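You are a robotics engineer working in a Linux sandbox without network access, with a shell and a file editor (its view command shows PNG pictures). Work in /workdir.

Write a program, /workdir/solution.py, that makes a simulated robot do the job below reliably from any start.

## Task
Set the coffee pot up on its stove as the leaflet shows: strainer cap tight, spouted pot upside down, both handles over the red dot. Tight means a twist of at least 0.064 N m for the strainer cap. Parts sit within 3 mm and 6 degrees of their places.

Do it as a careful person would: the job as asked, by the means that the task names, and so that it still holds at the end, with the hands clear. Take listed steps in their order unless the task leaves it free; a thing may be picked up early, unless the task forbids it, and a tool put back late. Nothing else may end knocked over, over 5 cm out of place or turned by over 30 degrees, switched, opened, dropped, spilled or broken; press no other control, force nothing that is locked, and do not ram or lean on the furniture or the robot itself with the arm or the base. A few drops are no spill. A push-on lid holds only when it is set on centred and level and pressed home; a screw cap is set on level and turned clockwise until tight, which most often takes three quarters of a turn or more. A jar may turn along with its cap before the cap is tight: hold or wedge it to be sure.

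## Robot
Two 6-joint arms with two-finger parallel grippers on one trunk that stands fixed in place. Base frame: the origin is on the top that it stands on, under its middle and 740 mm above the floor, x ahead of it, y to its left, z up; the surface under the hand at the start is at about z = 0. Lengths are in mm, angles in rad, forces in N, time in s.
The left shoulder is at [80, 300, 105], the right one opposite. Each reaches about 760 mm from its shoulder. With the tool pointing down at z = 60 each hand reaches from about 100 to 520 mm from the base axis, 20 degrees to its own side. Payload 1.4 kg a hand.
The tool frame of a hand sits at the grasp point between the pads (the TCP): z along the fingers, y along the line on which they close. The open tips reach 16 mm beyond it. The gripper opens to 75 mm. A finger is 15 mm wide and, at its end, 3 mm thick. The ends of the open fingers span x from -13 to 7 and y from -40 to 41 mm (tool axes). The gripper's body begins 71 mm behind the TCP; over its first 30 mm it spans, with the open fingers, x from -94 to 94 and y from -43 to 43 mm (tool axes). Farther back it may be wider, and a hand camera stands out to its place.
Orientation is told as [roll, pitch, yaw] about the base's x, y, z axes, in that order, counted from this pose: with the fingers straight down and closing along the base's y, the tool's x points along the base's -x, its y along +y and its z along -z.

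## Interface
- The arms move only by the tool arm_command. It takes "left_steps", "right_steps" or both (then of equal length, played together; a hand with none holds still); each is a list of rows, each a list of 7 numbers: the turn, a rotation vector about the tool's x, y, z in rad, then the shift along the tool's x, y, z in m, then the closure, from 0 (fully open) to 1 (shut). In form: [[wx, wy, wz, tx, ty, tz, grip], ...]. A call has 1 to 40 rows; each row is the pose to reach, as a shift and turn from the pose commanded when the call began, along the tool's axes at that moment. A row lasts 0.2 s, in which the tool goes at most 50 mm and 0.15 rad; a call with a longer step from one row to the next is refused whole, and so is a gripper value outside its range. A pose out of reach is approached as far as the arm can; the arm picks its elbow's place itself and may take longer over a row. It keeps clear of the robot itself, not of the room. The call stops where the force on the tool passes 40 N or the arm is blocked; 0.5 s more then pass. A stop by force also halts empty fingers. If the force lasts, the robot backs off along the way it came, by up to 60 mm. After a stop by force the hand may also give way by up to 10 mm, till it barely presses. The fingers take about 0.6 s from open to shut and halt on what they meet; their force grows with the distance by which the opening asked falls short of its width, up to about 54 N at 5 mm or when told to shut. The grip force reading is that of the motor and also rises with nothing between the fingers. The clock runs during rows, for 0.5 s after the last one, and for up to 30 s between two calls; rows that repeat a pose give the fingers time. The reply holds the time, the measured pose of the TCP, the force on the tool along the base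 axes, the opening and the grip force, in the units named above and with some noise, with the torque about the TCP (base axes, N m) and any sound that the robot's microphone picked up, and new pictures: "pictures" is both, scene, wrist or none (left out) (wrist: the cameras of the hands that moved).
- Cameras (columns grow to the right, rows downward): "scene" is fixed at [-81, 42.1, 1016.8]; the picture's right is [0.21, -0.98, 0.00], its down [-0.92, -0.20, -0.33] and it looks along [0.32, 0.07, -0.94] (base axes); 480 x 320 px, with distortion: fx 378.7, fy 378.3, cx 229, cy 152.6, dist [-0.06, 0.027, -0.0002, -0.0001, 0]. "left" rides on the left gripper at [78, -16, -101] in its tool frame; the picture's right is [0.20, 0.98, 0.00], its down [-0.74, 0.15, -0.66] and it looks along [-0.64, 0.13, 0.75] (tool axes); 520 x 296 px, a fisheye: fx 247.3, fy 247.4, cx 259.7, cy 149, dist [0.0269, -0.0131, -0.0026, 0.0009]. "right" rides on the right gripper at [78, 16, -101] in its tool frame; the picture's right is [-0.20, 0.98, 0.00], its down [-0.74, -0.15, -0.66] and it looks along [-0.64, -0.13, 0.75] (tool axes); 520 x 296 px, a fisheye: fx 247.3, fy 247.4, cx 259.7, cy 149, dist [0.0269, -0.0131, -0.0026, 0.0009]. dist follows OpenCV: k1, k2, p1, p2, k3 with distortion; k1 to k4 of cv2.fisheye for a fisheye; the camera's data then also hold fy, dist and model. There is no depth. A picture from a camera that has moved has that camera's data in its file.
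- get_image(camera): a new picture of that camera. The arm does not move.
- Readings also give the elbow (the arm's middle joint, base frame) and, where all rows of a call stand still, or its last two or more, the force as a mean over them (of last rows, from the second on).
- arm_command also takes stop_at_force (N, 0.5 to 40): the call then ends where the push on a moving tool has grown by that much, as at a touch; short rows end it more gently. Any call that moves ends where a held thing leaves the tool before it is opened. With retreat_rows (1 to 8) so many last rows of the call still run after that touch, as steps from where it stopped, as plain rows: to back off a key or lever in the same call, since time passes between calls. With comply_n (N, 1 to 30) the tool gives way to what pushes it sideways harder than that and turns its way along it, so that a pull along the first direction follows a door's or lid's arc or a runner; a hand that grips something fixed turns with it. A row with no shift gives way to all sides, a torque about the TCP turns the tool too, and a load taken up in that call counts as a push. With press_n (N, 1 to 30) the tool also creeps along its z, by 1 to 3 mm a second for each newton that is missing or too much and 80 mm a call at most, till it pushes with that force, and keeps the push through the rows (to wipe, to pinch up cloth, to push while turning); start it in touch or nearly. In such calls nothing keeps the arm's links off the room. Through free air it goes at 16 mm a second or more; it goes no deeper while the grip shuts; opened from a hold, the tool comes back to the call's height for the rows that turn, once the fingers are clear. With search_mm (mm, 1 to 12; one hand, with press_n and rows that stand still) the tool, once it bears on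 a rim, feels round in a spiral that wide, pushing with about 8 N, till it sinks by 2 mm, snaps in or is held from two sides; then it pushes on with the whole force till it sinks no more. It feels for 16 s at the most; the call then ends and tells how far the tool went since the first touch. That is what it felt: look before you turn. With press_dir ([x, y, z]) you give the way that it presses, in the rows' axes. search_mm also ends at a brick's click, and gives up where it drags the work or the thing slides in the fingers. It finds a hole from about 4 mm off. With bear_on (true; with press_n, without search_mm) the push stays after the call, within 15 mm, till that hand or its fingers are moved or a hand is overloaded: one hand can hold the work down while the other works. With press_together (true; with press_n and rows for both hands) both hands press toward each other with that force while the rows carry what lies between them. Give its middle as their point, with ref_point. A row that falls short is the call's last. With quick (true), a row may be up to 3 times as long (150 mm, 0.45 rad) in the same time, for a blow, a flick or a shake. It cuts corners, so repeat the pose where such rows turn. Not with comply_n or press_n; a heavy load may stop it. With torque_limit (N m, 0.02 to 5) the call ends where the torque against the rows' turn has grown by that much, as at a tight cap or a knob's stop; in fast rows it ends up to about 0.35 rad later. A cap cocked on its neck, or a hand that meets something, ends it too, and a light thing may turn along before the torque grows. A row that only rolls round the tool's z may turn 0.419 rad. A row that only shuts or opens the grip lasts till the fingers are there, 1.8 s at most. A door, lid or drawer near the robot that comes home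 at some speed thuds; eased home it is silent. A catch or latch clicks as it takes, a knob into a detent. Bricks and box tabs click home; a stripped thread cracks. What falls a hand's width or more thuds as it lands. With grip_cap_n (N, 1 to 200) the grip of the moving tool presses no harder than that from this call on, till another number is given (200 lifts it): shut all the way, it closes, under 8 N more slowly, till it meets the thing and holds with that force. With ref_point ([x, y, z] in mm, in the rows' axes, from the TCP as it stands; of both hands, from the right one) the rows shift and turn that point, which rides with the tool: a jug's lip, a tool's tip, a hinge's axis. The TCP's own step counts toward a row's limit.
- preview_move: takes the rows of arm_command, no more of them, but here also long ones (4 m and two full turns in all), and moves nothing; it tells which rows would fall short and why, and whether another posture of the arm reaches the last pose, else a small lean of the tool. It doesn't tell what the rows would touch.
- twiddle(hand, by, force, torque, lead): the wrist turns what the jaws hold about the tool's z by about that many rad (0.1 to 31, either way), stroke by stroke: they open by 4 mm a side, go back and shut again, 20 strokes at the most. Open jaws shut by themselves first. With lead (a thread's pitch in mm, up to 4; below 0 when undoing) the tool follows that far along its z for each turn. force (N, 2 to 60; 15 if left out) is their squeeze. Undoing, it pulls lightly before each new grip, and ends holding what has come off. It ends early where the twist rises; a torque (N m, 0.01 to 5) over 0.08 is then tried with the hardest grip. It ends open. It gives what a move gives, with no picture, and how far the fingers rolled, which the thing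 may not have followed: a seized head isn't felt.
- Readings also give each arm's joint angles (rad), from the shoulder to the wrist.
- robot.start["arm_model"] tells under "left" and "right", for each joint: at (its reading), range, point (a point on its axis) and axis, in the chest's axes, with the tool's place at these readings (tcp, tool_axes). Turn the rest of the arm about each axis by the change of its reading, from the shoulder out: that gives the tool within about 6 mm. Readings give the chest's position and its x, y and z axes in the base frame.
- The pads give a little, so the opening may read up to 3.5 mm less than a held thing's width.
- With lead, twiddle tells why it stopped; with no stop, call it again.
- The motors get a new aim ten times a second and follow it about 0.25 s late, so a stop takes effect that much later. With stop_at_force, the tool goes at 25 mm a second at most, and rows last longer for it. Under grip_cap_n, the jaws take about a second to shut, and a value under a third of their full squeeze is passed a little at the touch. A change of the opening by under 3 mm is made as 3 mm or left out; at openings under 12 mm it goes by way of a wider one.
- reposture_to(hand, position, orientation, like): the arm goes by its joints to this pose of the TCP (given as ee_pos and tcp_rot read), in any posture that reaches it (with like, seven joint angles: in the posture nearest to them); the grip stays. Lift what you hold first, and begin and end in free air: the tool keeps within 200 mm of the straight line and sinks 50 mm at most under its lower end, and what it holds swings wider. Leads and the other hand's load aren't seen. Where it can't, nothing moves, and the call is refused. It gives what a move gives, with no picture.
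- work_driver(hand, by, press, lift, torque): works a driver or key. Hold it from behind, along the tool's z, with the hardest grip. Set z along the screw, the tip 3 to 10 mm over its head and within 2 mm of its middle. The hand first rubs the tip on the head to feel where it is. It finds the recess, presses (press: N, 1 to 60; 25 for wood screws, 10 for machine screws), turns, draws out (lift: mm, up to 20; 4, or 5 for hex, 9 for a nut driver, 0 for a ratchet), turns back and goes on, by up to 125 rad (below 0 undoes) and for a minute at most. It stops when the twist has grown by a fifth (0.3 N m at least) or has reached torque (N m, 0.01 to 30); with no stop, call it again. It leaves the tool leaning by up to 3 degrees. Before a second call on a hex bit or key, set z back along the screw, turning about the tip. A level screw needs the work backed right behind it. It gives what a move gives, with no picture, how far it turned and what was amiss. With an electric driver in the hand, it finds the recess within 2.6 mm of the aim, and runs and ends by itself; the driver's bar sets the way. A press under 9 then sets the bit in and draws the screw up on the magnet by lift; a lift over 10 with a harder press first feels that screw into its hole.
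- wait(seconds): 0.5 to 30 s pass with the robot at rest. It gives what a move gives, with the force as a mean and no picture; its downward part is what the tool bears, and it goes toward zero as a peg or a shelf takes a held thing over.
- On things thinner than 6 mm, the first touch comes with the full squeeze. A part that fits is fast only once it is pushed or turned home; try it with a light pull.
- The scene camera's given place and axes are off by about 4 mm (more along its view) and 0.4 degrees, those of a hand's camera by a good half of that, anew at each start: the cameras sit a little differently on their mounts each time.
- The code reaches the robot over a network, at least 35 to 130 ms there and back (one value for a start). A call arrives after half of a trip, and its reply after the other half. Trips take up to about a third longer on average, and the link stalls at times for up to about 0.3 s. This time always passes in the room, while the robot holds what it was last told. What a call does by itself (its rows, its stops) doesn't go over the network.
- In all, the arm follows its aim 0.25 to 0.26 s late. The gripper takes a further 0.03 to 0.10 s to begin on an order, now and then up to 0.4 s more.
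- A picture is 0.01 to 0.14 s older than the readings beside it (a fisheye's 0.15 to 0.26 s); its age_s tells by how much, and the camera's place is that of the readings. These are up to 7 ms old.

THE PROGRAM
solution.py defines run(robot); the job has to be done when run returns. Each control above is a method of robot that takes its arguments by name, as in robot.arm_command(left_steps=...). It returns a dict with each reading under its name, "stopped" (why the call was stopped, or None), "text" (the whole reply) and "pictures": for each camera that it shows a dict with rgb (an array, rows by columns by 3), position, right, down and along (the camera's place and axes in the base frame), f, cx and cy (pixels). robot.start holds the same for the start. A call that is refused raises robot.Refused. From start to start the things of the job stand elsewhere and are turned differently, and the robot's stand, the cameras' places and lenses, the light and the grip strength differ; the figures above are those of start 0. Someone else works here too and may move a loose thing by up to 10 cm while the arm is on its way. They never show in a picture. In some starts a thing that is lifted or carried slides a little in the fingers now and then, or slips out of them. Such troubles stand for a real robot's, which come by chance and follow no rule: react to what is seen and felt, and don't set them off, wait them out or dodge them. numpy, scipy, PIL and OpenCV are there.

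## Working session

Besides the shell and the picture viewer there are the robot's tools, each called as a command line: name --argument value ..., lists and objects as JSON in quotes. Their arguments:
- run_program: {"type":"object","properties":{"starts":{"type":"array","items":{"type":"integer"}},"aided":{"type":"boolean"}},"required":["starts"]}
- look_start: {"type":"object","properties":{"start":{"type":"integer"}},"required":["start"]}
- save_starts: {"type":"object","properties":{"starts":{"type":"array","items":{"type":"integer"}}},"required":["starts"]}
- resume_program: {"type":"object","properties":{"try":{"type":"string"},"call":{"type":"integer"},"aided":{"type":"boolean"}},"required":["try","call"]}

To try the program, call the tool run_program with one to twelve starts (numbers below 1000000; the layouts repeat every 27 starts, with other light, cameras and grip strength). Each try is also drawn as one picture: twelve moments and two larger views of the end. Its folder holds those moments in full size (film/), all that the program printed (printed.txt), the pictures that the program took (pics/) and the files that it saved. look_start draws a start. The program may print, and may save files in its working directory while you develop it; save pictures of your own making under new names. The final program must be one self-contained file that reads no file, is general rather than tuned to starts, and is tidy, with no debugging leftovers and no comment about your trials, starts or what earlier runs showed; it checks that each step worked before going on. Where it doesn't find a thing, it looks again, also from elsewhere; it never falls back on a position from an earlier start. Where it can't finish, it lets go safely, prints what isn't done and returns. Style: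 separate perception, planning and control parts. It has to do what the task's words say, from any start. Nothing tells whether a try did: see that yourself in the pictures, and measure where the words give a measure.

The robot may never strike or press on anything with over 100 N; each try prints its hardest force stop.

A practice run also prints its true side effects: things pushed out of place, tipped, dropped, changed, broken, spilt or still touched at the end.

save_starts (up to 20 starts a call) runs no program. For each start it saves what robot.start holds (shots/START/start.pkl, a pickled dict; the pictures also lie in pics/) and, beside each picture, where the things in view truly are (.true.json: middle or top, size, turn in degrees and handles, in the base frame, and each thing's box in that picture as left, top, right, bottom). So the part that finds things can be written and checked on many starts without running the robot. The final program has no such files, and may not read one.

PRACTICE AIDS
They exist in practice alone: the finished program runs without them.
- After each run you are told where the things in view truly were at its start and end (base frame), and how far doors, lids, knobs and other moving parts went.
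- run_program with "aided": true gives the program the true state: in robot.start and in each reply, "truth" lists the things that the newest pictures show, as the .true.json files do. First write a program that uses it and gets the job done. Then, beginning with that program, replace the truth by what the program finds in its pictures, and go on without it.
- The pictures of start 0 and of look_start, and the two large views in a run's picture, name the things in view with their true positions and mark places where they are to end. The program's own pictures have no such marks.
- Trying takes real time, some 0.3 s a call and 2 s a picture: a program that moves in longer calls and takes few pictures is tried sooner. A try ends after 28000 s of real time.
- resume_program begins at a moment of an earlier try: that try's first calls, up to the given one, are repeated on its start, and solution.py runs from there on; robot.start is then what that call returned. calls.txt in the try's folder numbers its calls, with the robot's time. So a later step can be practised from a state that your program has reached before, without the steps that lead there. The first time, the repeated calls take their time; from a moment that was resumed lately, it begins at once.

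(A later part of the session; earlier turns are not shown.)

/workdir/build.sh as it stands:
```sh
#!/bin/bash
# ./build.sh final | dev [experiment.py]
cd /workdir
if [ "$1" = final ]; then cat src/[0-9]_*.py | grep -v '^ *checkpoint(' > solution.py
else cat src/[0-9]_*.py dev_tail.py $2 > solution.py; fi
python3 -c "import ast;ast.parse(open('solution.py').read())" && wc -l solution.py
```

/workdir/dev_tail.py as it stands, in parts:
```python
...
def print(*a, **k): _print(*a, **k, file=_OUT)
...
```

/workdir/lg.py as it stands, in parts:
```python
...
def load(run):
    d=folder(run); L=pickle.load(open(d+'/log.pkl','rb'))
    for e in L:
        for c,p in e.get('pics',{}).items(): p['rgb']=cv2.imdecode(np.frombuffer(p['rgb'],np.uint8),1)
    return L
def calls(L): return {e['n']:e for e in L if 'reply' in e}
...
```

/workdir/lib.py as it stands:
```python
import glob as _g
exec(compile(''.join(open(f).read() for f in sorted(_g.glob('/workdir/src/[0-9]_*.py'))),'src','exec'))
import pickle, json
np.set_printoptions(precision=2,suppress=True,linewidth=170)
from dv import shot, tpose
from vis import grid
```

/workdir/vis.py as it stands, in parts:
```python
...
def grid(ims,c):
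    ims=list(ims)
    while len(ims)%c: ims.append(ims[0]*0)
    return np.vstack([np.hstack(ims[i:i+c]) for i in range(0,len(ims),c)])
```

View /workdir/v/a.png

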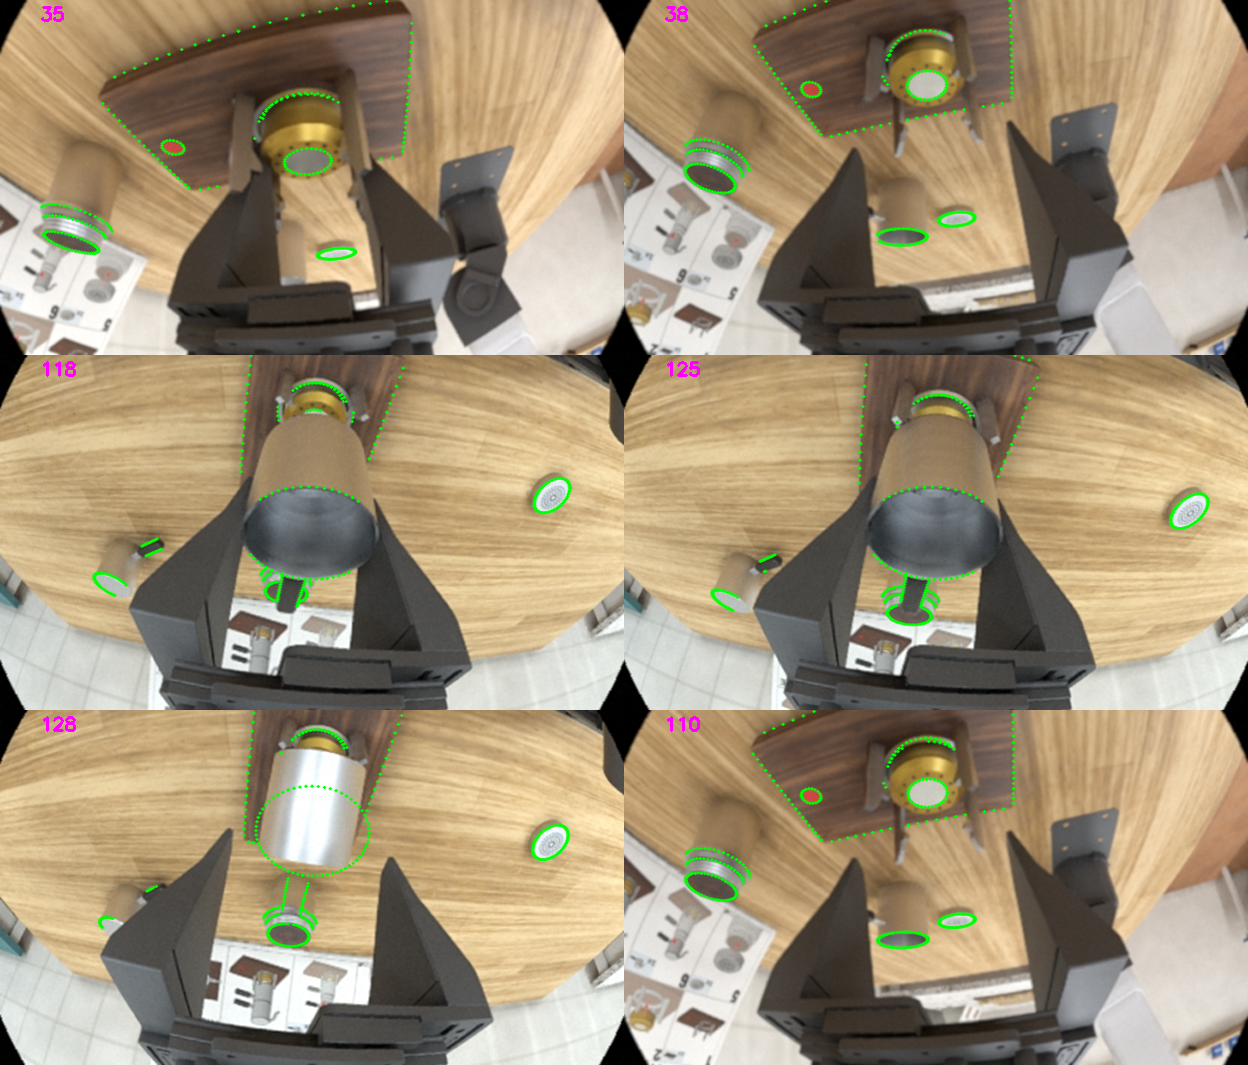

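```bash
cd /workdir && python3 - <<'E'
from lg import *
L=load('21_5'); C=calls(L)
def crop(L,n,x0,y0,x1,y1,s):
    im=list(calls(L)[n]['pics'].values())[0]['rgb'][...,::-1]
    c=cv2.resize(im[y0:y1,x0:x1],None,fx=s,fy=s,interpolation=cv2.INTER_CUBIC).copy(); cv2.putText(c,str(n),(10,20),0,.6,(255,0,255),2); return c
L2=load('18')
cv2.imwrite('v/a.png',grid([crop(L,38,190,5,320,135,4),crop(L,125,195,0,325,130,4),crop(L,128,200,0,330,130,4),crop(L2,247,195,0,325,130,4),crop(L,124,195,0,325,130,4),crop(L2,78,195,0,325,130,4)],3))
for n in (124,125,126): print(n,C[n]['args'],C[n]['reply']['text'][:330])
E
```

```text
124 {'left_steps': [[0.0036652189148928408, -0.0027027068058358156, 0.0005734360939106958, 0.0007946866625098323, -1.1002737368073668e-05, 0.002507833862872516, 0.3866666666666667], [0.007886978407232579, 0.0017336027457785005, 0.0015386212933529502, 0.0006874101521281943, 0.000724111633783636, 0.004952643090995053, 0.3866666666666667], [0.008492144075195386, 0.0016293185570054399, 0.0014851178706250258, 0.0010397866814302007, 0.0008307647174230937, 0.007459227329053121, 0.3866666666666667], [0.008794704033620484, 0.0015770103990908797, 0.0014584406615454956, 0.0012223591909989579, 0.0008908994358708639, 0.008711450360718744, 0.3866666666666667], [0.008794704033620484, 0.0015770103990908797, 0.0014584406615454956, 0.0012223591909989579, 0.0008908994358708639, 0.008711450360718744, 0.3866666666666667], [0.008794704033620484, 0.0015770103990908797, 0.0014584406615454956, 0.0012223591909989579, 0.0008908994358708639, 0.008711450360718744, 0.3866666666666667], [0.0014673793697586644, 0.0005262814313758391, 0.0008660769181693771, 0.0010448462577414546, -0.00029624890965176574, 0.007826031558572338, 0.3866666666666667]], 'pictures': 'wrist'} time_s: 290.3
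left_ee_pos: [177.6, 99.2, 109.2]
left_tcp_rot: [0.012, -0.099, -0.145]
left_wrist_force: [-0.4, -0.1, -0.8]
left_wrist_torque: [0.03, -0.02, -0.01]
left_gripper_width: 55.0
left_gripper_force: 52.4
left_joint angles: [0.962, -0.093, 0.0, 1.962, 1.211, 1.651, 0.815]
left_elbow: [58.0, 303.0, 368.1]
right_ee_pos: [2
125 {'left_steps': [[-0.008046925476451422, 0.005064526027536893, -0.0023781264056024144, 0.0012871894363111949, 0.000565554653243737, 0.005455931736166249, 0.3866666666666667], [-0.00971145560363193, 0.003667706593960672, -0.0022337090088706338, 0.0017083190362833704, 0.0003733570756769495, 0.007977330594357667, 0.3866666666666667], [-0.011414539282979344, 0.0023302035109308006, -0.002085119385778912, 0.0021172515060783894, 0.0001700164408771343, 0.010500912384905504, 0.3866666666666667], [-0.01226380681538282, 0.00165831511866013, -0.0020104927053004374, 0.002328087376332775, 7.542873416092277e-05, 0.011761137096538945, 0.3866666666666667], [-0.01226380681538282, 0.00165831511866013, -0.0020104927053004374, 0.002328087376332775, 7.542873416092277e-05, 0.011761137096538945, 0.3866666666666667], [-0.01226380681538282, 0.00165831511866013, -0.0020104927053004374, 0.002328087376332775, 7.542873416092277e-05, 0.011761137096538945, 0.3866666666666667], [-0.0012781410032655714, -0.0005543053379808211, -0.001893538814349108, 0.0008047358721472051, 7.431053340947357e-05, 0.0075190905569416915, 0.3866666666666667]], 'pictures': 'wrist'} time_s: 292.4
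left_ee_pos: [177.0, 98.6, 103.8]
left_tcp_rot: [0.011, -0.105, -0.143]
left_wrist_force: [-0.2, -1.3, 1.3]
left_wrist_torque: [0.09, 0.0, 0.06]
left_gripper_width: 55.0
left_gripper_force: 53.3
left_joint angles: [0.965, -0.093, 0.0, 1.984, 1.187, 1.655, 0.82]
left_elbow: [57.9, 304.0, 367.8]
right_ee_pos: [270.4,
126 {'left_steps': [[0.005278586767268473, 0.0002732569268101341, -0.0015112593661262886, -0.000297421329666804, -0.00010667838663228224, -0.0018773768969096239, 0.33333333333333337], [0.005278586767268473, 0.0002732569268101341, -0.0015112593661262886, -0.000297421329666804, -0.00010667838663228224, -0.0018773768969096239, 0.28], [0.005278586767268473, 0.0002732569268101341, -0.0015112593661262886, -0.000297421329666804, -0.00010667838663228224, -0.0018773768969096239, 0.22666666666666668], [0.005278586767268473, 0.0002732569268101341, -0.0015112593661262886, -0.000297421329666804, -0.00010667838663228224, -0.0018773768969096239, 0.17333333333333334], [0.005278586767268473, 0.0002732569268101341, -0.0015112593661262886, -0.000297421329666804, -0.00010667838663228224, -0.0018773768969096239, 0.17333333333333334], [0.005278586767268473, 0.0002732569268101341, -0.0015112593661262886, -0.000297421329666804, -0.00010667838663228224, -0.0018773768969096239, 0.17333333333333334]]} time_s: 294.2
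left_ee_pos: [177.2, 98.7, 103.9]
left_tcp_rot: [0.011, -0.105, -0.143]
left_wrist_force: [0.0, 0.7, -0.6]
left_mean force: [-0.02, -0.38, -0.78]
left_wrist_torque: [0.0, -0.01, -0.02]
left_gripper_width: 62.0
left_gripper_force: 0.1
left_joint angles: [0.965, -0.093, 0.0, 1.984, 1.187, 1.655, 0.82]
left_elbow: [57
```

View /workdir/v/a.png

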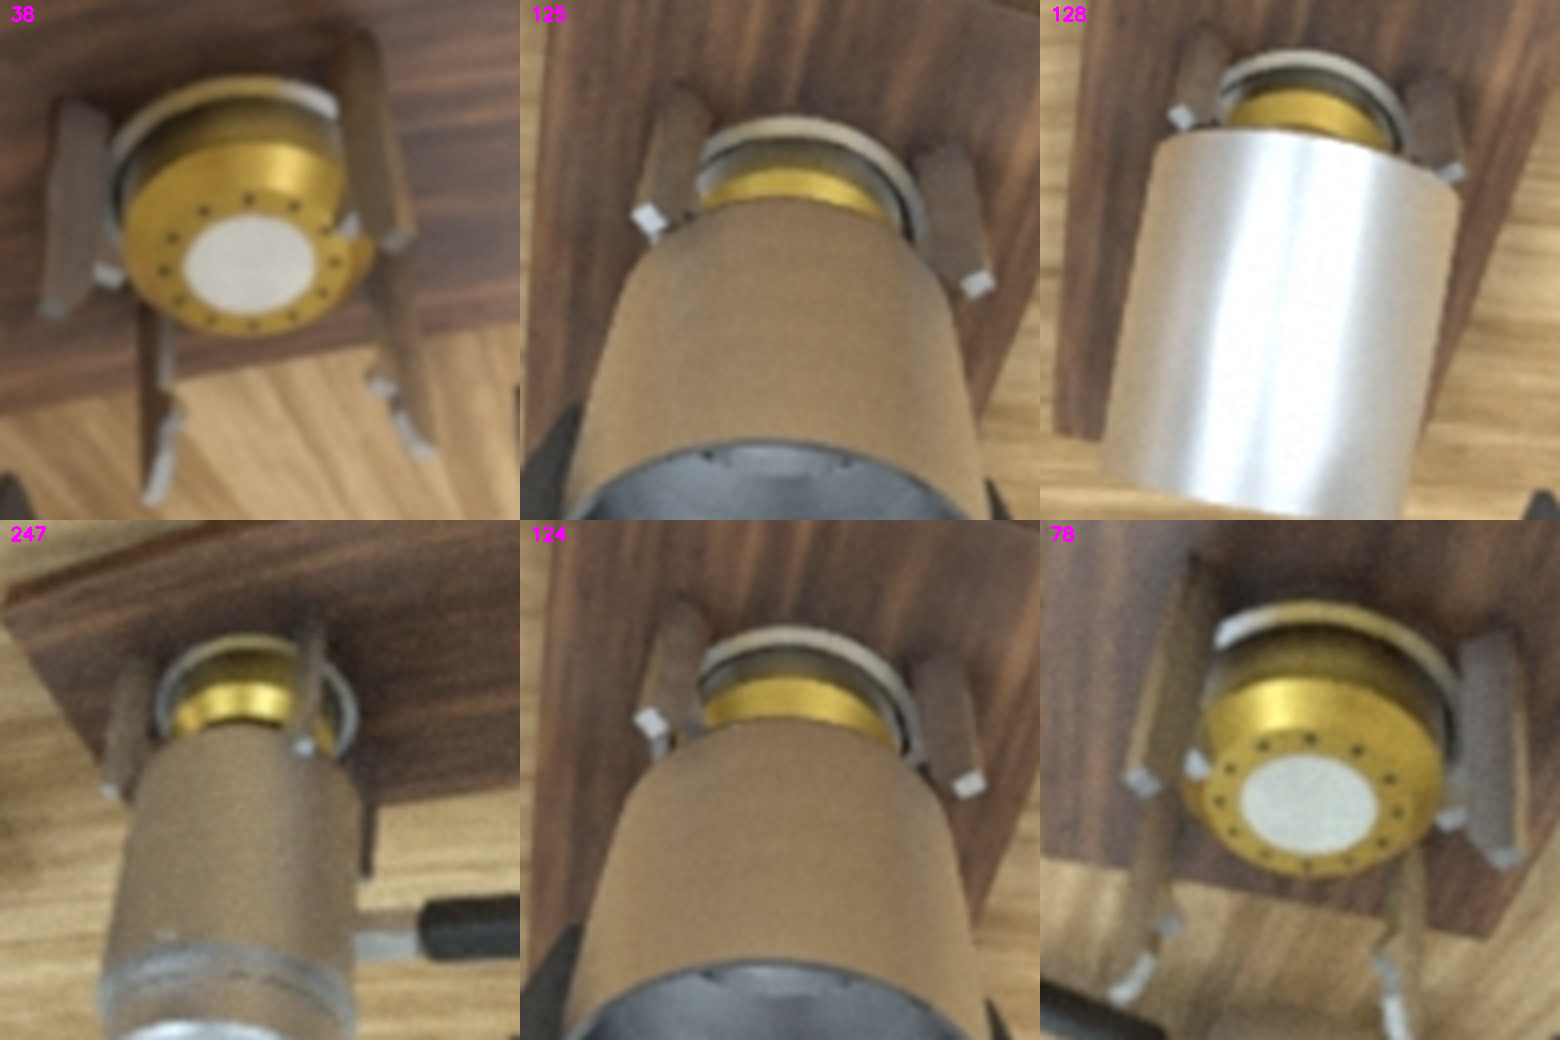

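```bash
cd /workdir && cat > e6.py <<'E'
def experiment(robot):
    def T(r): return {t['name']: (t['centre'], t['foot_top_z'], t['tilt']) for t in r.get('truth') or [] if 'boiler' in t['name']}
    def row(c, **k):
        r = robot.arm_command(left_steps=[[0, 0, 0, 0, 0, 0, c]], **k); _print(c, T(r), r['left_gripper_width'], r['left_gripper_force'], r['left_ee_pos'], r['time_s'])
    for c in (0.387, 0.33, 0.285, 0.24, 0.24, 0.24, 0.17): row(c)
E
./build.sh dev e6.py; cat v/ba.txt | head -40
```

```text
2147 solution.py
```

resume_program --try "021_start5" --call 125 --aided true

```text
start 5: the program ran to its end; ended at 298 s after 7 calls; force stops 0; side effects: none; picture: runs/022_start5/film.png
truly, at the start (base frame, mm): spirit stove middle [194.0, 89.0, 34.0], turned -9.0 degrees; brass burner middle [384.0, 0.0, 12.0], turned 99.0 degrees; water boiler middle [281.0, 234.0, 30.0], turned -68.0 degrees; coffee basket middle [339.0, 73.0, 34.0], turned -171.0 degrees; spouted pot middle [372.0, -147.0, 30.0], turned 119.0 degrees; strainer cap middle [231.0, 357.0, 6.0], turned -48.0 degrees; leaflet middle [574.0, 61.0, 133.0], turned -98.0 degrees
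truly, at the end (base frame, mm): spirit stove middle [194.0, 89.0, 34.0], turned -9.0 degrees; brass burner middle [172.0, 92.0, 28.0], turned 69.0 degrees; water boiler middle [199.0, 89.0, 56.0], turned -8.0 degrees; coffee basket middle [339.0, 73.0, 34.0], turned -171.0 degrees; spouted pot middle [372.0, -147.0, 30.0], turned 119.0 degrees; strainer cap middle [231.0, 357.0, 6.0], turned -48.0 degrees; leaflet middle [574.0, 61.0, 133.0], turned -98.0 degrees
0.387 {'water boiler': ([202.0, 88.0, 87.0], [56.0, 117.0], 1)} 55.0 53.5 [177.3, 98.3, 103.7] 293.1
0.33 {'water boiler': ([202.0, 88.0, 87.0], [56.0, 117.0], 1)} 55.0 53.0 [177.3, 98.3, 103.7] 293.9
0.285 {'water boiler': ([202.0, 88.0, 87.0], [56.0, 117.0], 1)} 55.4 19.4 [177.2, 98.3, 103.7] 294.7
0.24 {'water boiler': ([199.0, 89.0, 56.0], [-8.0, 121.0], 52)} 57.3 0.0 [177.2, 98.3, 103.7] 296.1
0.24 {'water boiler': ([199.0, 89.0, 56.0], [-8.0, 121.0], 52)} 57.3 0.1 [177.2, 98.3, 103.7] 296.9
0.24 {'water boiler': ([199.0, 89.0, 56.0], [-8.0, 121.0], 52)} 57.3 0.1 [177.2, 98.2, 103.7] 297.6
0.17 {'water boiler': ([199.0, 89.0, 56.0], [-8.0, 121.0], 52)} 62.4 0.0 [177.2, 98.2, 103.7] 298.4
END  0 troubles
```

```bash
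cd /workdir && cat > e6.py <<'E'
def experiment(robot):
    def T(r): return {t['name']: (t['centre'], t['foot_top_z'], t['tilt']) for t in r.get('truth') or [] if 'boiler' in t['name']}
    def row(c, d=(0, 0, 0), n=1, **k):
        r = robot.arm_command(left_steps=[[0, 0, 0, *[x / 1000 * (i + 1) / n for x in d], c] for i in range(n)], **k); _print(c, T(r), r['left_gripper_width'], r['left_gripper_force'], r['left_ee_pos'], r['left_wrist_force'])
    row(0.387, (DX, 0, 0), 3)
    row(0.387, (0, 0, 6), 3)
    row(0.387, (0, 0, -6), 3)
    for c in (0.33, 0.285, 0.24, 0.17): row(c)
DX = 6
E
./build.sh dev e6.py; cat v/ba.txt | head -40
```

```text
2151 solution.py
3.313 0.22 0.194 0.192 0.184 0.177 0.174 
stove    0 far   n 3936 mad 0.19  r 69.69 z 13.54 drift -0.00 px -0.00 [ 0.336 -0.46  -0.    -0.   ]
stove    1 far   n 2195 mad 0.12  r 47.31 z 14.12 drift 0.00 px -0.00 [ 0.258  0.123  0.    -0.   ]
stove    2 far   n 3890 mad 0.17  r 69.44 z 14.06 drift 0.00 px -0.00 [ 0.091  0.061  0.    -0.   ]
stove    3 far   n 4190 mad 0.13  r 46.51 z 14.24 drift 0.00 px -0.00 [-0.533  0.244  0.    -0.   ]
stove    4 near  n 1054 mad 0.17  r 69.00 z 1.86 drift -0.00 px 0.00 [-0.348  0.36  -0.     0.   ]
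stove    5 near  n  221 mad 0.18  r 47.00 z 1.61 drift -0.00 px -0.00 [-0.05   0.112 -0.    -0.   ]
stove    6 near  n  452 mad 0.15  r 69.14 z 1.91 drift -0.00 px 0.00 [-0.207  0.414 -0.     0.   ]
stove    7 near  n  698 mad 0.32  r 45.98 z 0.66 drift 0.00 px 0.00 [-1.068 -0.838  0.     0.   ]
stove    8 far   n 4063 mad 0.13  r 27.21 z 21.30 drift -0.00 px 0.00 [-0.09  -0.102 -0.     0.   ]
stove    9 near  n 7563 mad 0.13  r 23.93 z 21.38 drift 0.00 px -0.00 [ 0.082 -0.019  0.    -0.   ]
stove   10 all   n 2863 mad 0.10  r 7.06 z 15.11 drift -0.22 px 0.00 [ 0.061  0.611 -0.223  0.   ]
burner   0 all   n 6904 mad 0.17  r 11.05 z 24.70 drift 1.49 px 0.00 [0.045 0.404 1.492 0.   ]
burner   1 foot  n 3015 mad 0.22  r 21.76 z 0.36 drift 0.00 px -0.00 [-0.091 -0.235  0.    -0.   ]
boiler   0 all   n 8740 mad 0.19  r 27.90 z 59.87 drift 0.54 px -0.00 [-0.004  0.571  1.343 -0.   ]
boiler   1 rod   n 3118 mad 0.20  r 16.90 z 43.76 drift -0.00 px -0.00 [ 0.397 -0.244 -0.    -0.   ]
boiler   2 rod   n 3168 mad 0.21  r 16.90 z 43.62 drift -0.00 px -0.00 [ 0.395 -0.384 -0.    -0.   ]
basket   0 all   n 5085 mad 0.21  r 21.04 z 68.68 drift 1.32 px 0.00 [0.093 0.684 1.122 0.   ]
basket   1 near  n 5393 mad 0.20  r 28.10 z 52.62 drift -0.00 px 0.00 [-0.052  0.02  -0.     0.   ]
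basket   2 near  n 3403 mad 0.48  r 24.49 z 58.56 drift 0.00 px 0.00 [0.041 0.064 0.    0.   ]
basket   3 foot  n  432 mad 0.19  r 25.06 z 0.51 drift 0.00 px 0.00 [-0.34   0.113  0.     0.   ]
cap      0 all   n12174 mad 0.23  r 25.12 z 13.23 drift 4.01 px 0.00 [-0.082  1.433  1.509  0.   ]
cap      1 foot  n 2324 mad 0.32  r 25.43 z 0.12 drift 0.00 px -0.00 [ 0.028  0.115  0.    -0.   ]
cap      2 close n 2046 mad 0.10  r 3.78 z 13.75 drift 1.93 px -0.00 [ 0.078  1.449  1.93  -0.   ]
cap      3 close n 5306 mad 0.13  r 11.87 z 13.69 drift 1.82 px -0.00 [-0.027  1.395  1.821 -0.   ]
pot      0 all   n15787 mad 0.18  r 27.98 z 59.74 drift 3.35 px 0.00 [0.134 0.039 1.654 0.   ]
pot      1 foot  n  195 mad 0.22  r 27.68 z -1.63 drift 0.00 px -0.00 [-0.021 -0.628  0.    -0.   ]
pot      2 rod   n 2141 mad 0.09  r 16.69 z 15.48 drift 0.00 px 0.00 [ 0.194 -0.52   0.     0.   ]
pot      3 rod   n 2194 mad 0.13  r 16.73 z 15.18 drift 0.00 px 0.00 [ 0.226 -0.82   0.     0.   ]
play sd mrad [1.039 0.735 0.73  1.541 1.274 1.298]
('18', 'left', 'base') [ -6.8   0.9   2.5   0.1 -19.   -0.8]
('18', 'left', 'camera') [ 0.6 -1.3 -0.8  3.3  4.2  3.6]
('18', 'left', 'offset') [  5.1  15.   -3.  -49.4  -0.7 -30.1]
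('18', 'left', 'gain') [-2.4 -0.   2.3  3.6 -3.2 -0.7]
('18', 'left', 'sag') [ 0.   0.5  1.7  6.7  5.7 -0.2]
('18', 'right', 'base') [-22.3  -3.7  -3.8   4.  -19.5  -0. ]
('18', 'right', 'camera') [ 0.2  0.6  1.2 -1.8  1.7  1.3]
('18', 'right', 'offset') [ -0.3  16.3  -0.9 -95.6 -24.9  -8.1]
('18', 'right', 'gain') [ 0.6 -0.2 -0.4  0.4  0.1  1. ]
('18', 'right', 'sag') [ 0.  -0.8 -0.4  0.1  0.4  0.1]
```

resume_program --try "021_start5" --call 125 --aided true

```text
start 5: the program ran to its end; ended at 300 s after 7 calls; force stops 0; side effects: none; picture: runs/023_start5/film.png
truly, at the start (base frame, mm): spirit stove middle [194.0, 89.0, 34.0], turned -9.0 degrees; brass burner middle [384.0, 0.0, 12.0], turned 99.0 degrees; water boiler middle [281.0, 234.0, 30.0], turned -68.0 degrees; coffee basket middle [339.0, 73.0, 34.0], turned -171.0 degrees; spouted pot middle [372.0, -147.0, 30.0], turned 119.0 degrees; strainer cap middle [231.0, 357.0, 6.0], turned -48.0 degrees; leaflet middle [574.0, 61.0, 133.0], turned -98.0 degrees
truly, at the end (base frame, mm): spirit stove middle [194.0, 89.0, 34.0], turned -9.0 degrees; brass burner middle [172.0, 92.0, 28.0], turned 69.0 degrees; water boiler middle [201.0, 87.0, 86.0], turned -9.0 degrees; coffee basket middle [339.0, 73.0, 34.0], turned -171.0 degrees; spouted pot middle [372.0, -147.0, 30.0], turned 119.0 degrees; strainer cap middle [231.0, 357.0, 6.0], turned -48.0 degrees; leaflet middle [574.0, 61.0, 133.0], turned -98.0 degrees
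0.387 {'water boiler': ([201.0, 87.0, 87.0], [56.0, 118.0], 1)} 55.0 53.5 [175.1, 98.1, 103.7] [2.0, -1.3, 3.3]
0.387 {'water boiler': ([201.0, 87.0, 87.0], [56.0, 118.0], 1)} 55.0 53.1 [175.1, 97.9, 103.6] [3.6, -2.7, 8.5]
0.387 {'water boiler': ([201.0, 87.0, 87.0], [56.0, 118.0], 1)} 55.0 52.9 [174.9, 98.1, 103.8] [3.2, -0.1, 2.4]
0.33 {'water boiler': ([201.0, 87.0, 87.0], [56.0, 118.0], 1)} 55.0 52.8 [174.9, 98.1, 103.8] [2.3, -0.3, 1.5]
0.285 {'water boiler': ([201.0, 87.0, 87.0], [56.0, 118.0], 1)} 55.4 19.0 [174.8, 98.0, 103.8] [3.0, -1.5, 2.6]
0.24 {'water boiler': ([204.0, 87.0, 85.0], [49.0, 121.0], 6)} 57.3 0.1 [174.6, 98.1, 103.8] [0.1, -1.0, -0.3]
0.17 {'water boiler': ([201.0, 87.0, 86.0], [56.0, 116.0], 0)} 62.4 0.0 [174.5, 98.0, 103.8] [0.4, -0.9, 0.6]
END  0 troubles
```

```bash
cd /workdir && sed -i 's/DX = 6/DX = -6/' e6.py; ./build.sh dev e6.py
```

```text
2151 solution.py
```

resume_program --try "021_start5" --call 125 --aided true

```text
start 5: the program ran to its end; ended at 300 s after 7 calls; force stops 0; side effects: none; picture: runs/024_start5/film.png
truly, at the start (base frame, mm): spirit stove middle [194.0, 89.0, 34.0], turned -9.0 degrees; brass burner middle [384.0, 0.0, 12.0], turned 99.0 degrees; water boiler middle [281.0, 234.0, 30.0], turned -68.0 degrees; coffee basket middle [339.0, 73.0, 34.0], turned -171.0 degrees; spouted pot middle [372.0, -147.0, 30.0], turned 119.0 degrees; strainer cap middle [231.0, 357.0, 6.0], turned -48.0 degrees; leaflet middle [574.0, 61.0, 133.0], turned -98.0 degrees
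truly, at the end (base frame, mm): spirit stove middle [194.0, 89.0, 34.0], turned -9.0 degrees; brass burner middle [173.0, 92.0, 28.0], turned 69.0 degrees; water boiler middle [204.0, 87.0, 86.0], turned -9.0 degrees; coffee basket middle [339.0, 73.0, 34.0], turned -171.0 degrees; spouted pot middle [372.0, -147.0, 30.0], turned 119.0 degrees; strainer cap middle [231.0, 357.0, 6.0], turned -48.0 degrees; leaflet middle [574.0, 61.0, 133.0], turned -98.0 degrees
0.387 {'water boiler': ([204.0, 87.0, 86.0], [56.0, 116.0], 0)} 55.0 53.5 [179.4, 98.6, 103.5] [-3.2, -0.4, -0.1]
0.387 {'water boiler': ([204.0, 87.0, 86.0], [56.0, 116.0], 0)} 55.0 53.1 [179.3, 98.5, 103.3] [-0.3, -3.0, 7.7]
0.387 {'water boiler': ([204.0, 87.0, 86.0], [56.0, 116.0], 0)} 55.0 52.9 [179.3, 98.6, 103.5] [-1.9, 1.3, -0.4]
0.33 {'water boiler': ([204.0, 87.0, 86.0], [56.0, 116.0], 0)} 55.0 52.8 [179.3, 98.6, 103.5] [-2.6, 1.2, -1.3]
0.285 {'water boiler': ([204.0, 87.0, 86.0], [56.0, 116.0], 0)} 55.4 19.2 [179.3, 98.6, 103.5] [-3.4, 1.0, -1.3]
0.24 {'water boiler': ([204.0, 87.0, 86.0], [56.0, 116.0], 0)} 57.3 0.1 [179.4, 98.5, 103.5] [-2.2, 1.3, -0.6]
0.17 {'water boiler': ([204.0, 87.0, 86.0], [56.0, 116.0], 0)} 62.4 0.0 [179.5, 98.5, 103.6] [-2.0, 1.2, -0.8]
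END  0 troubles
```

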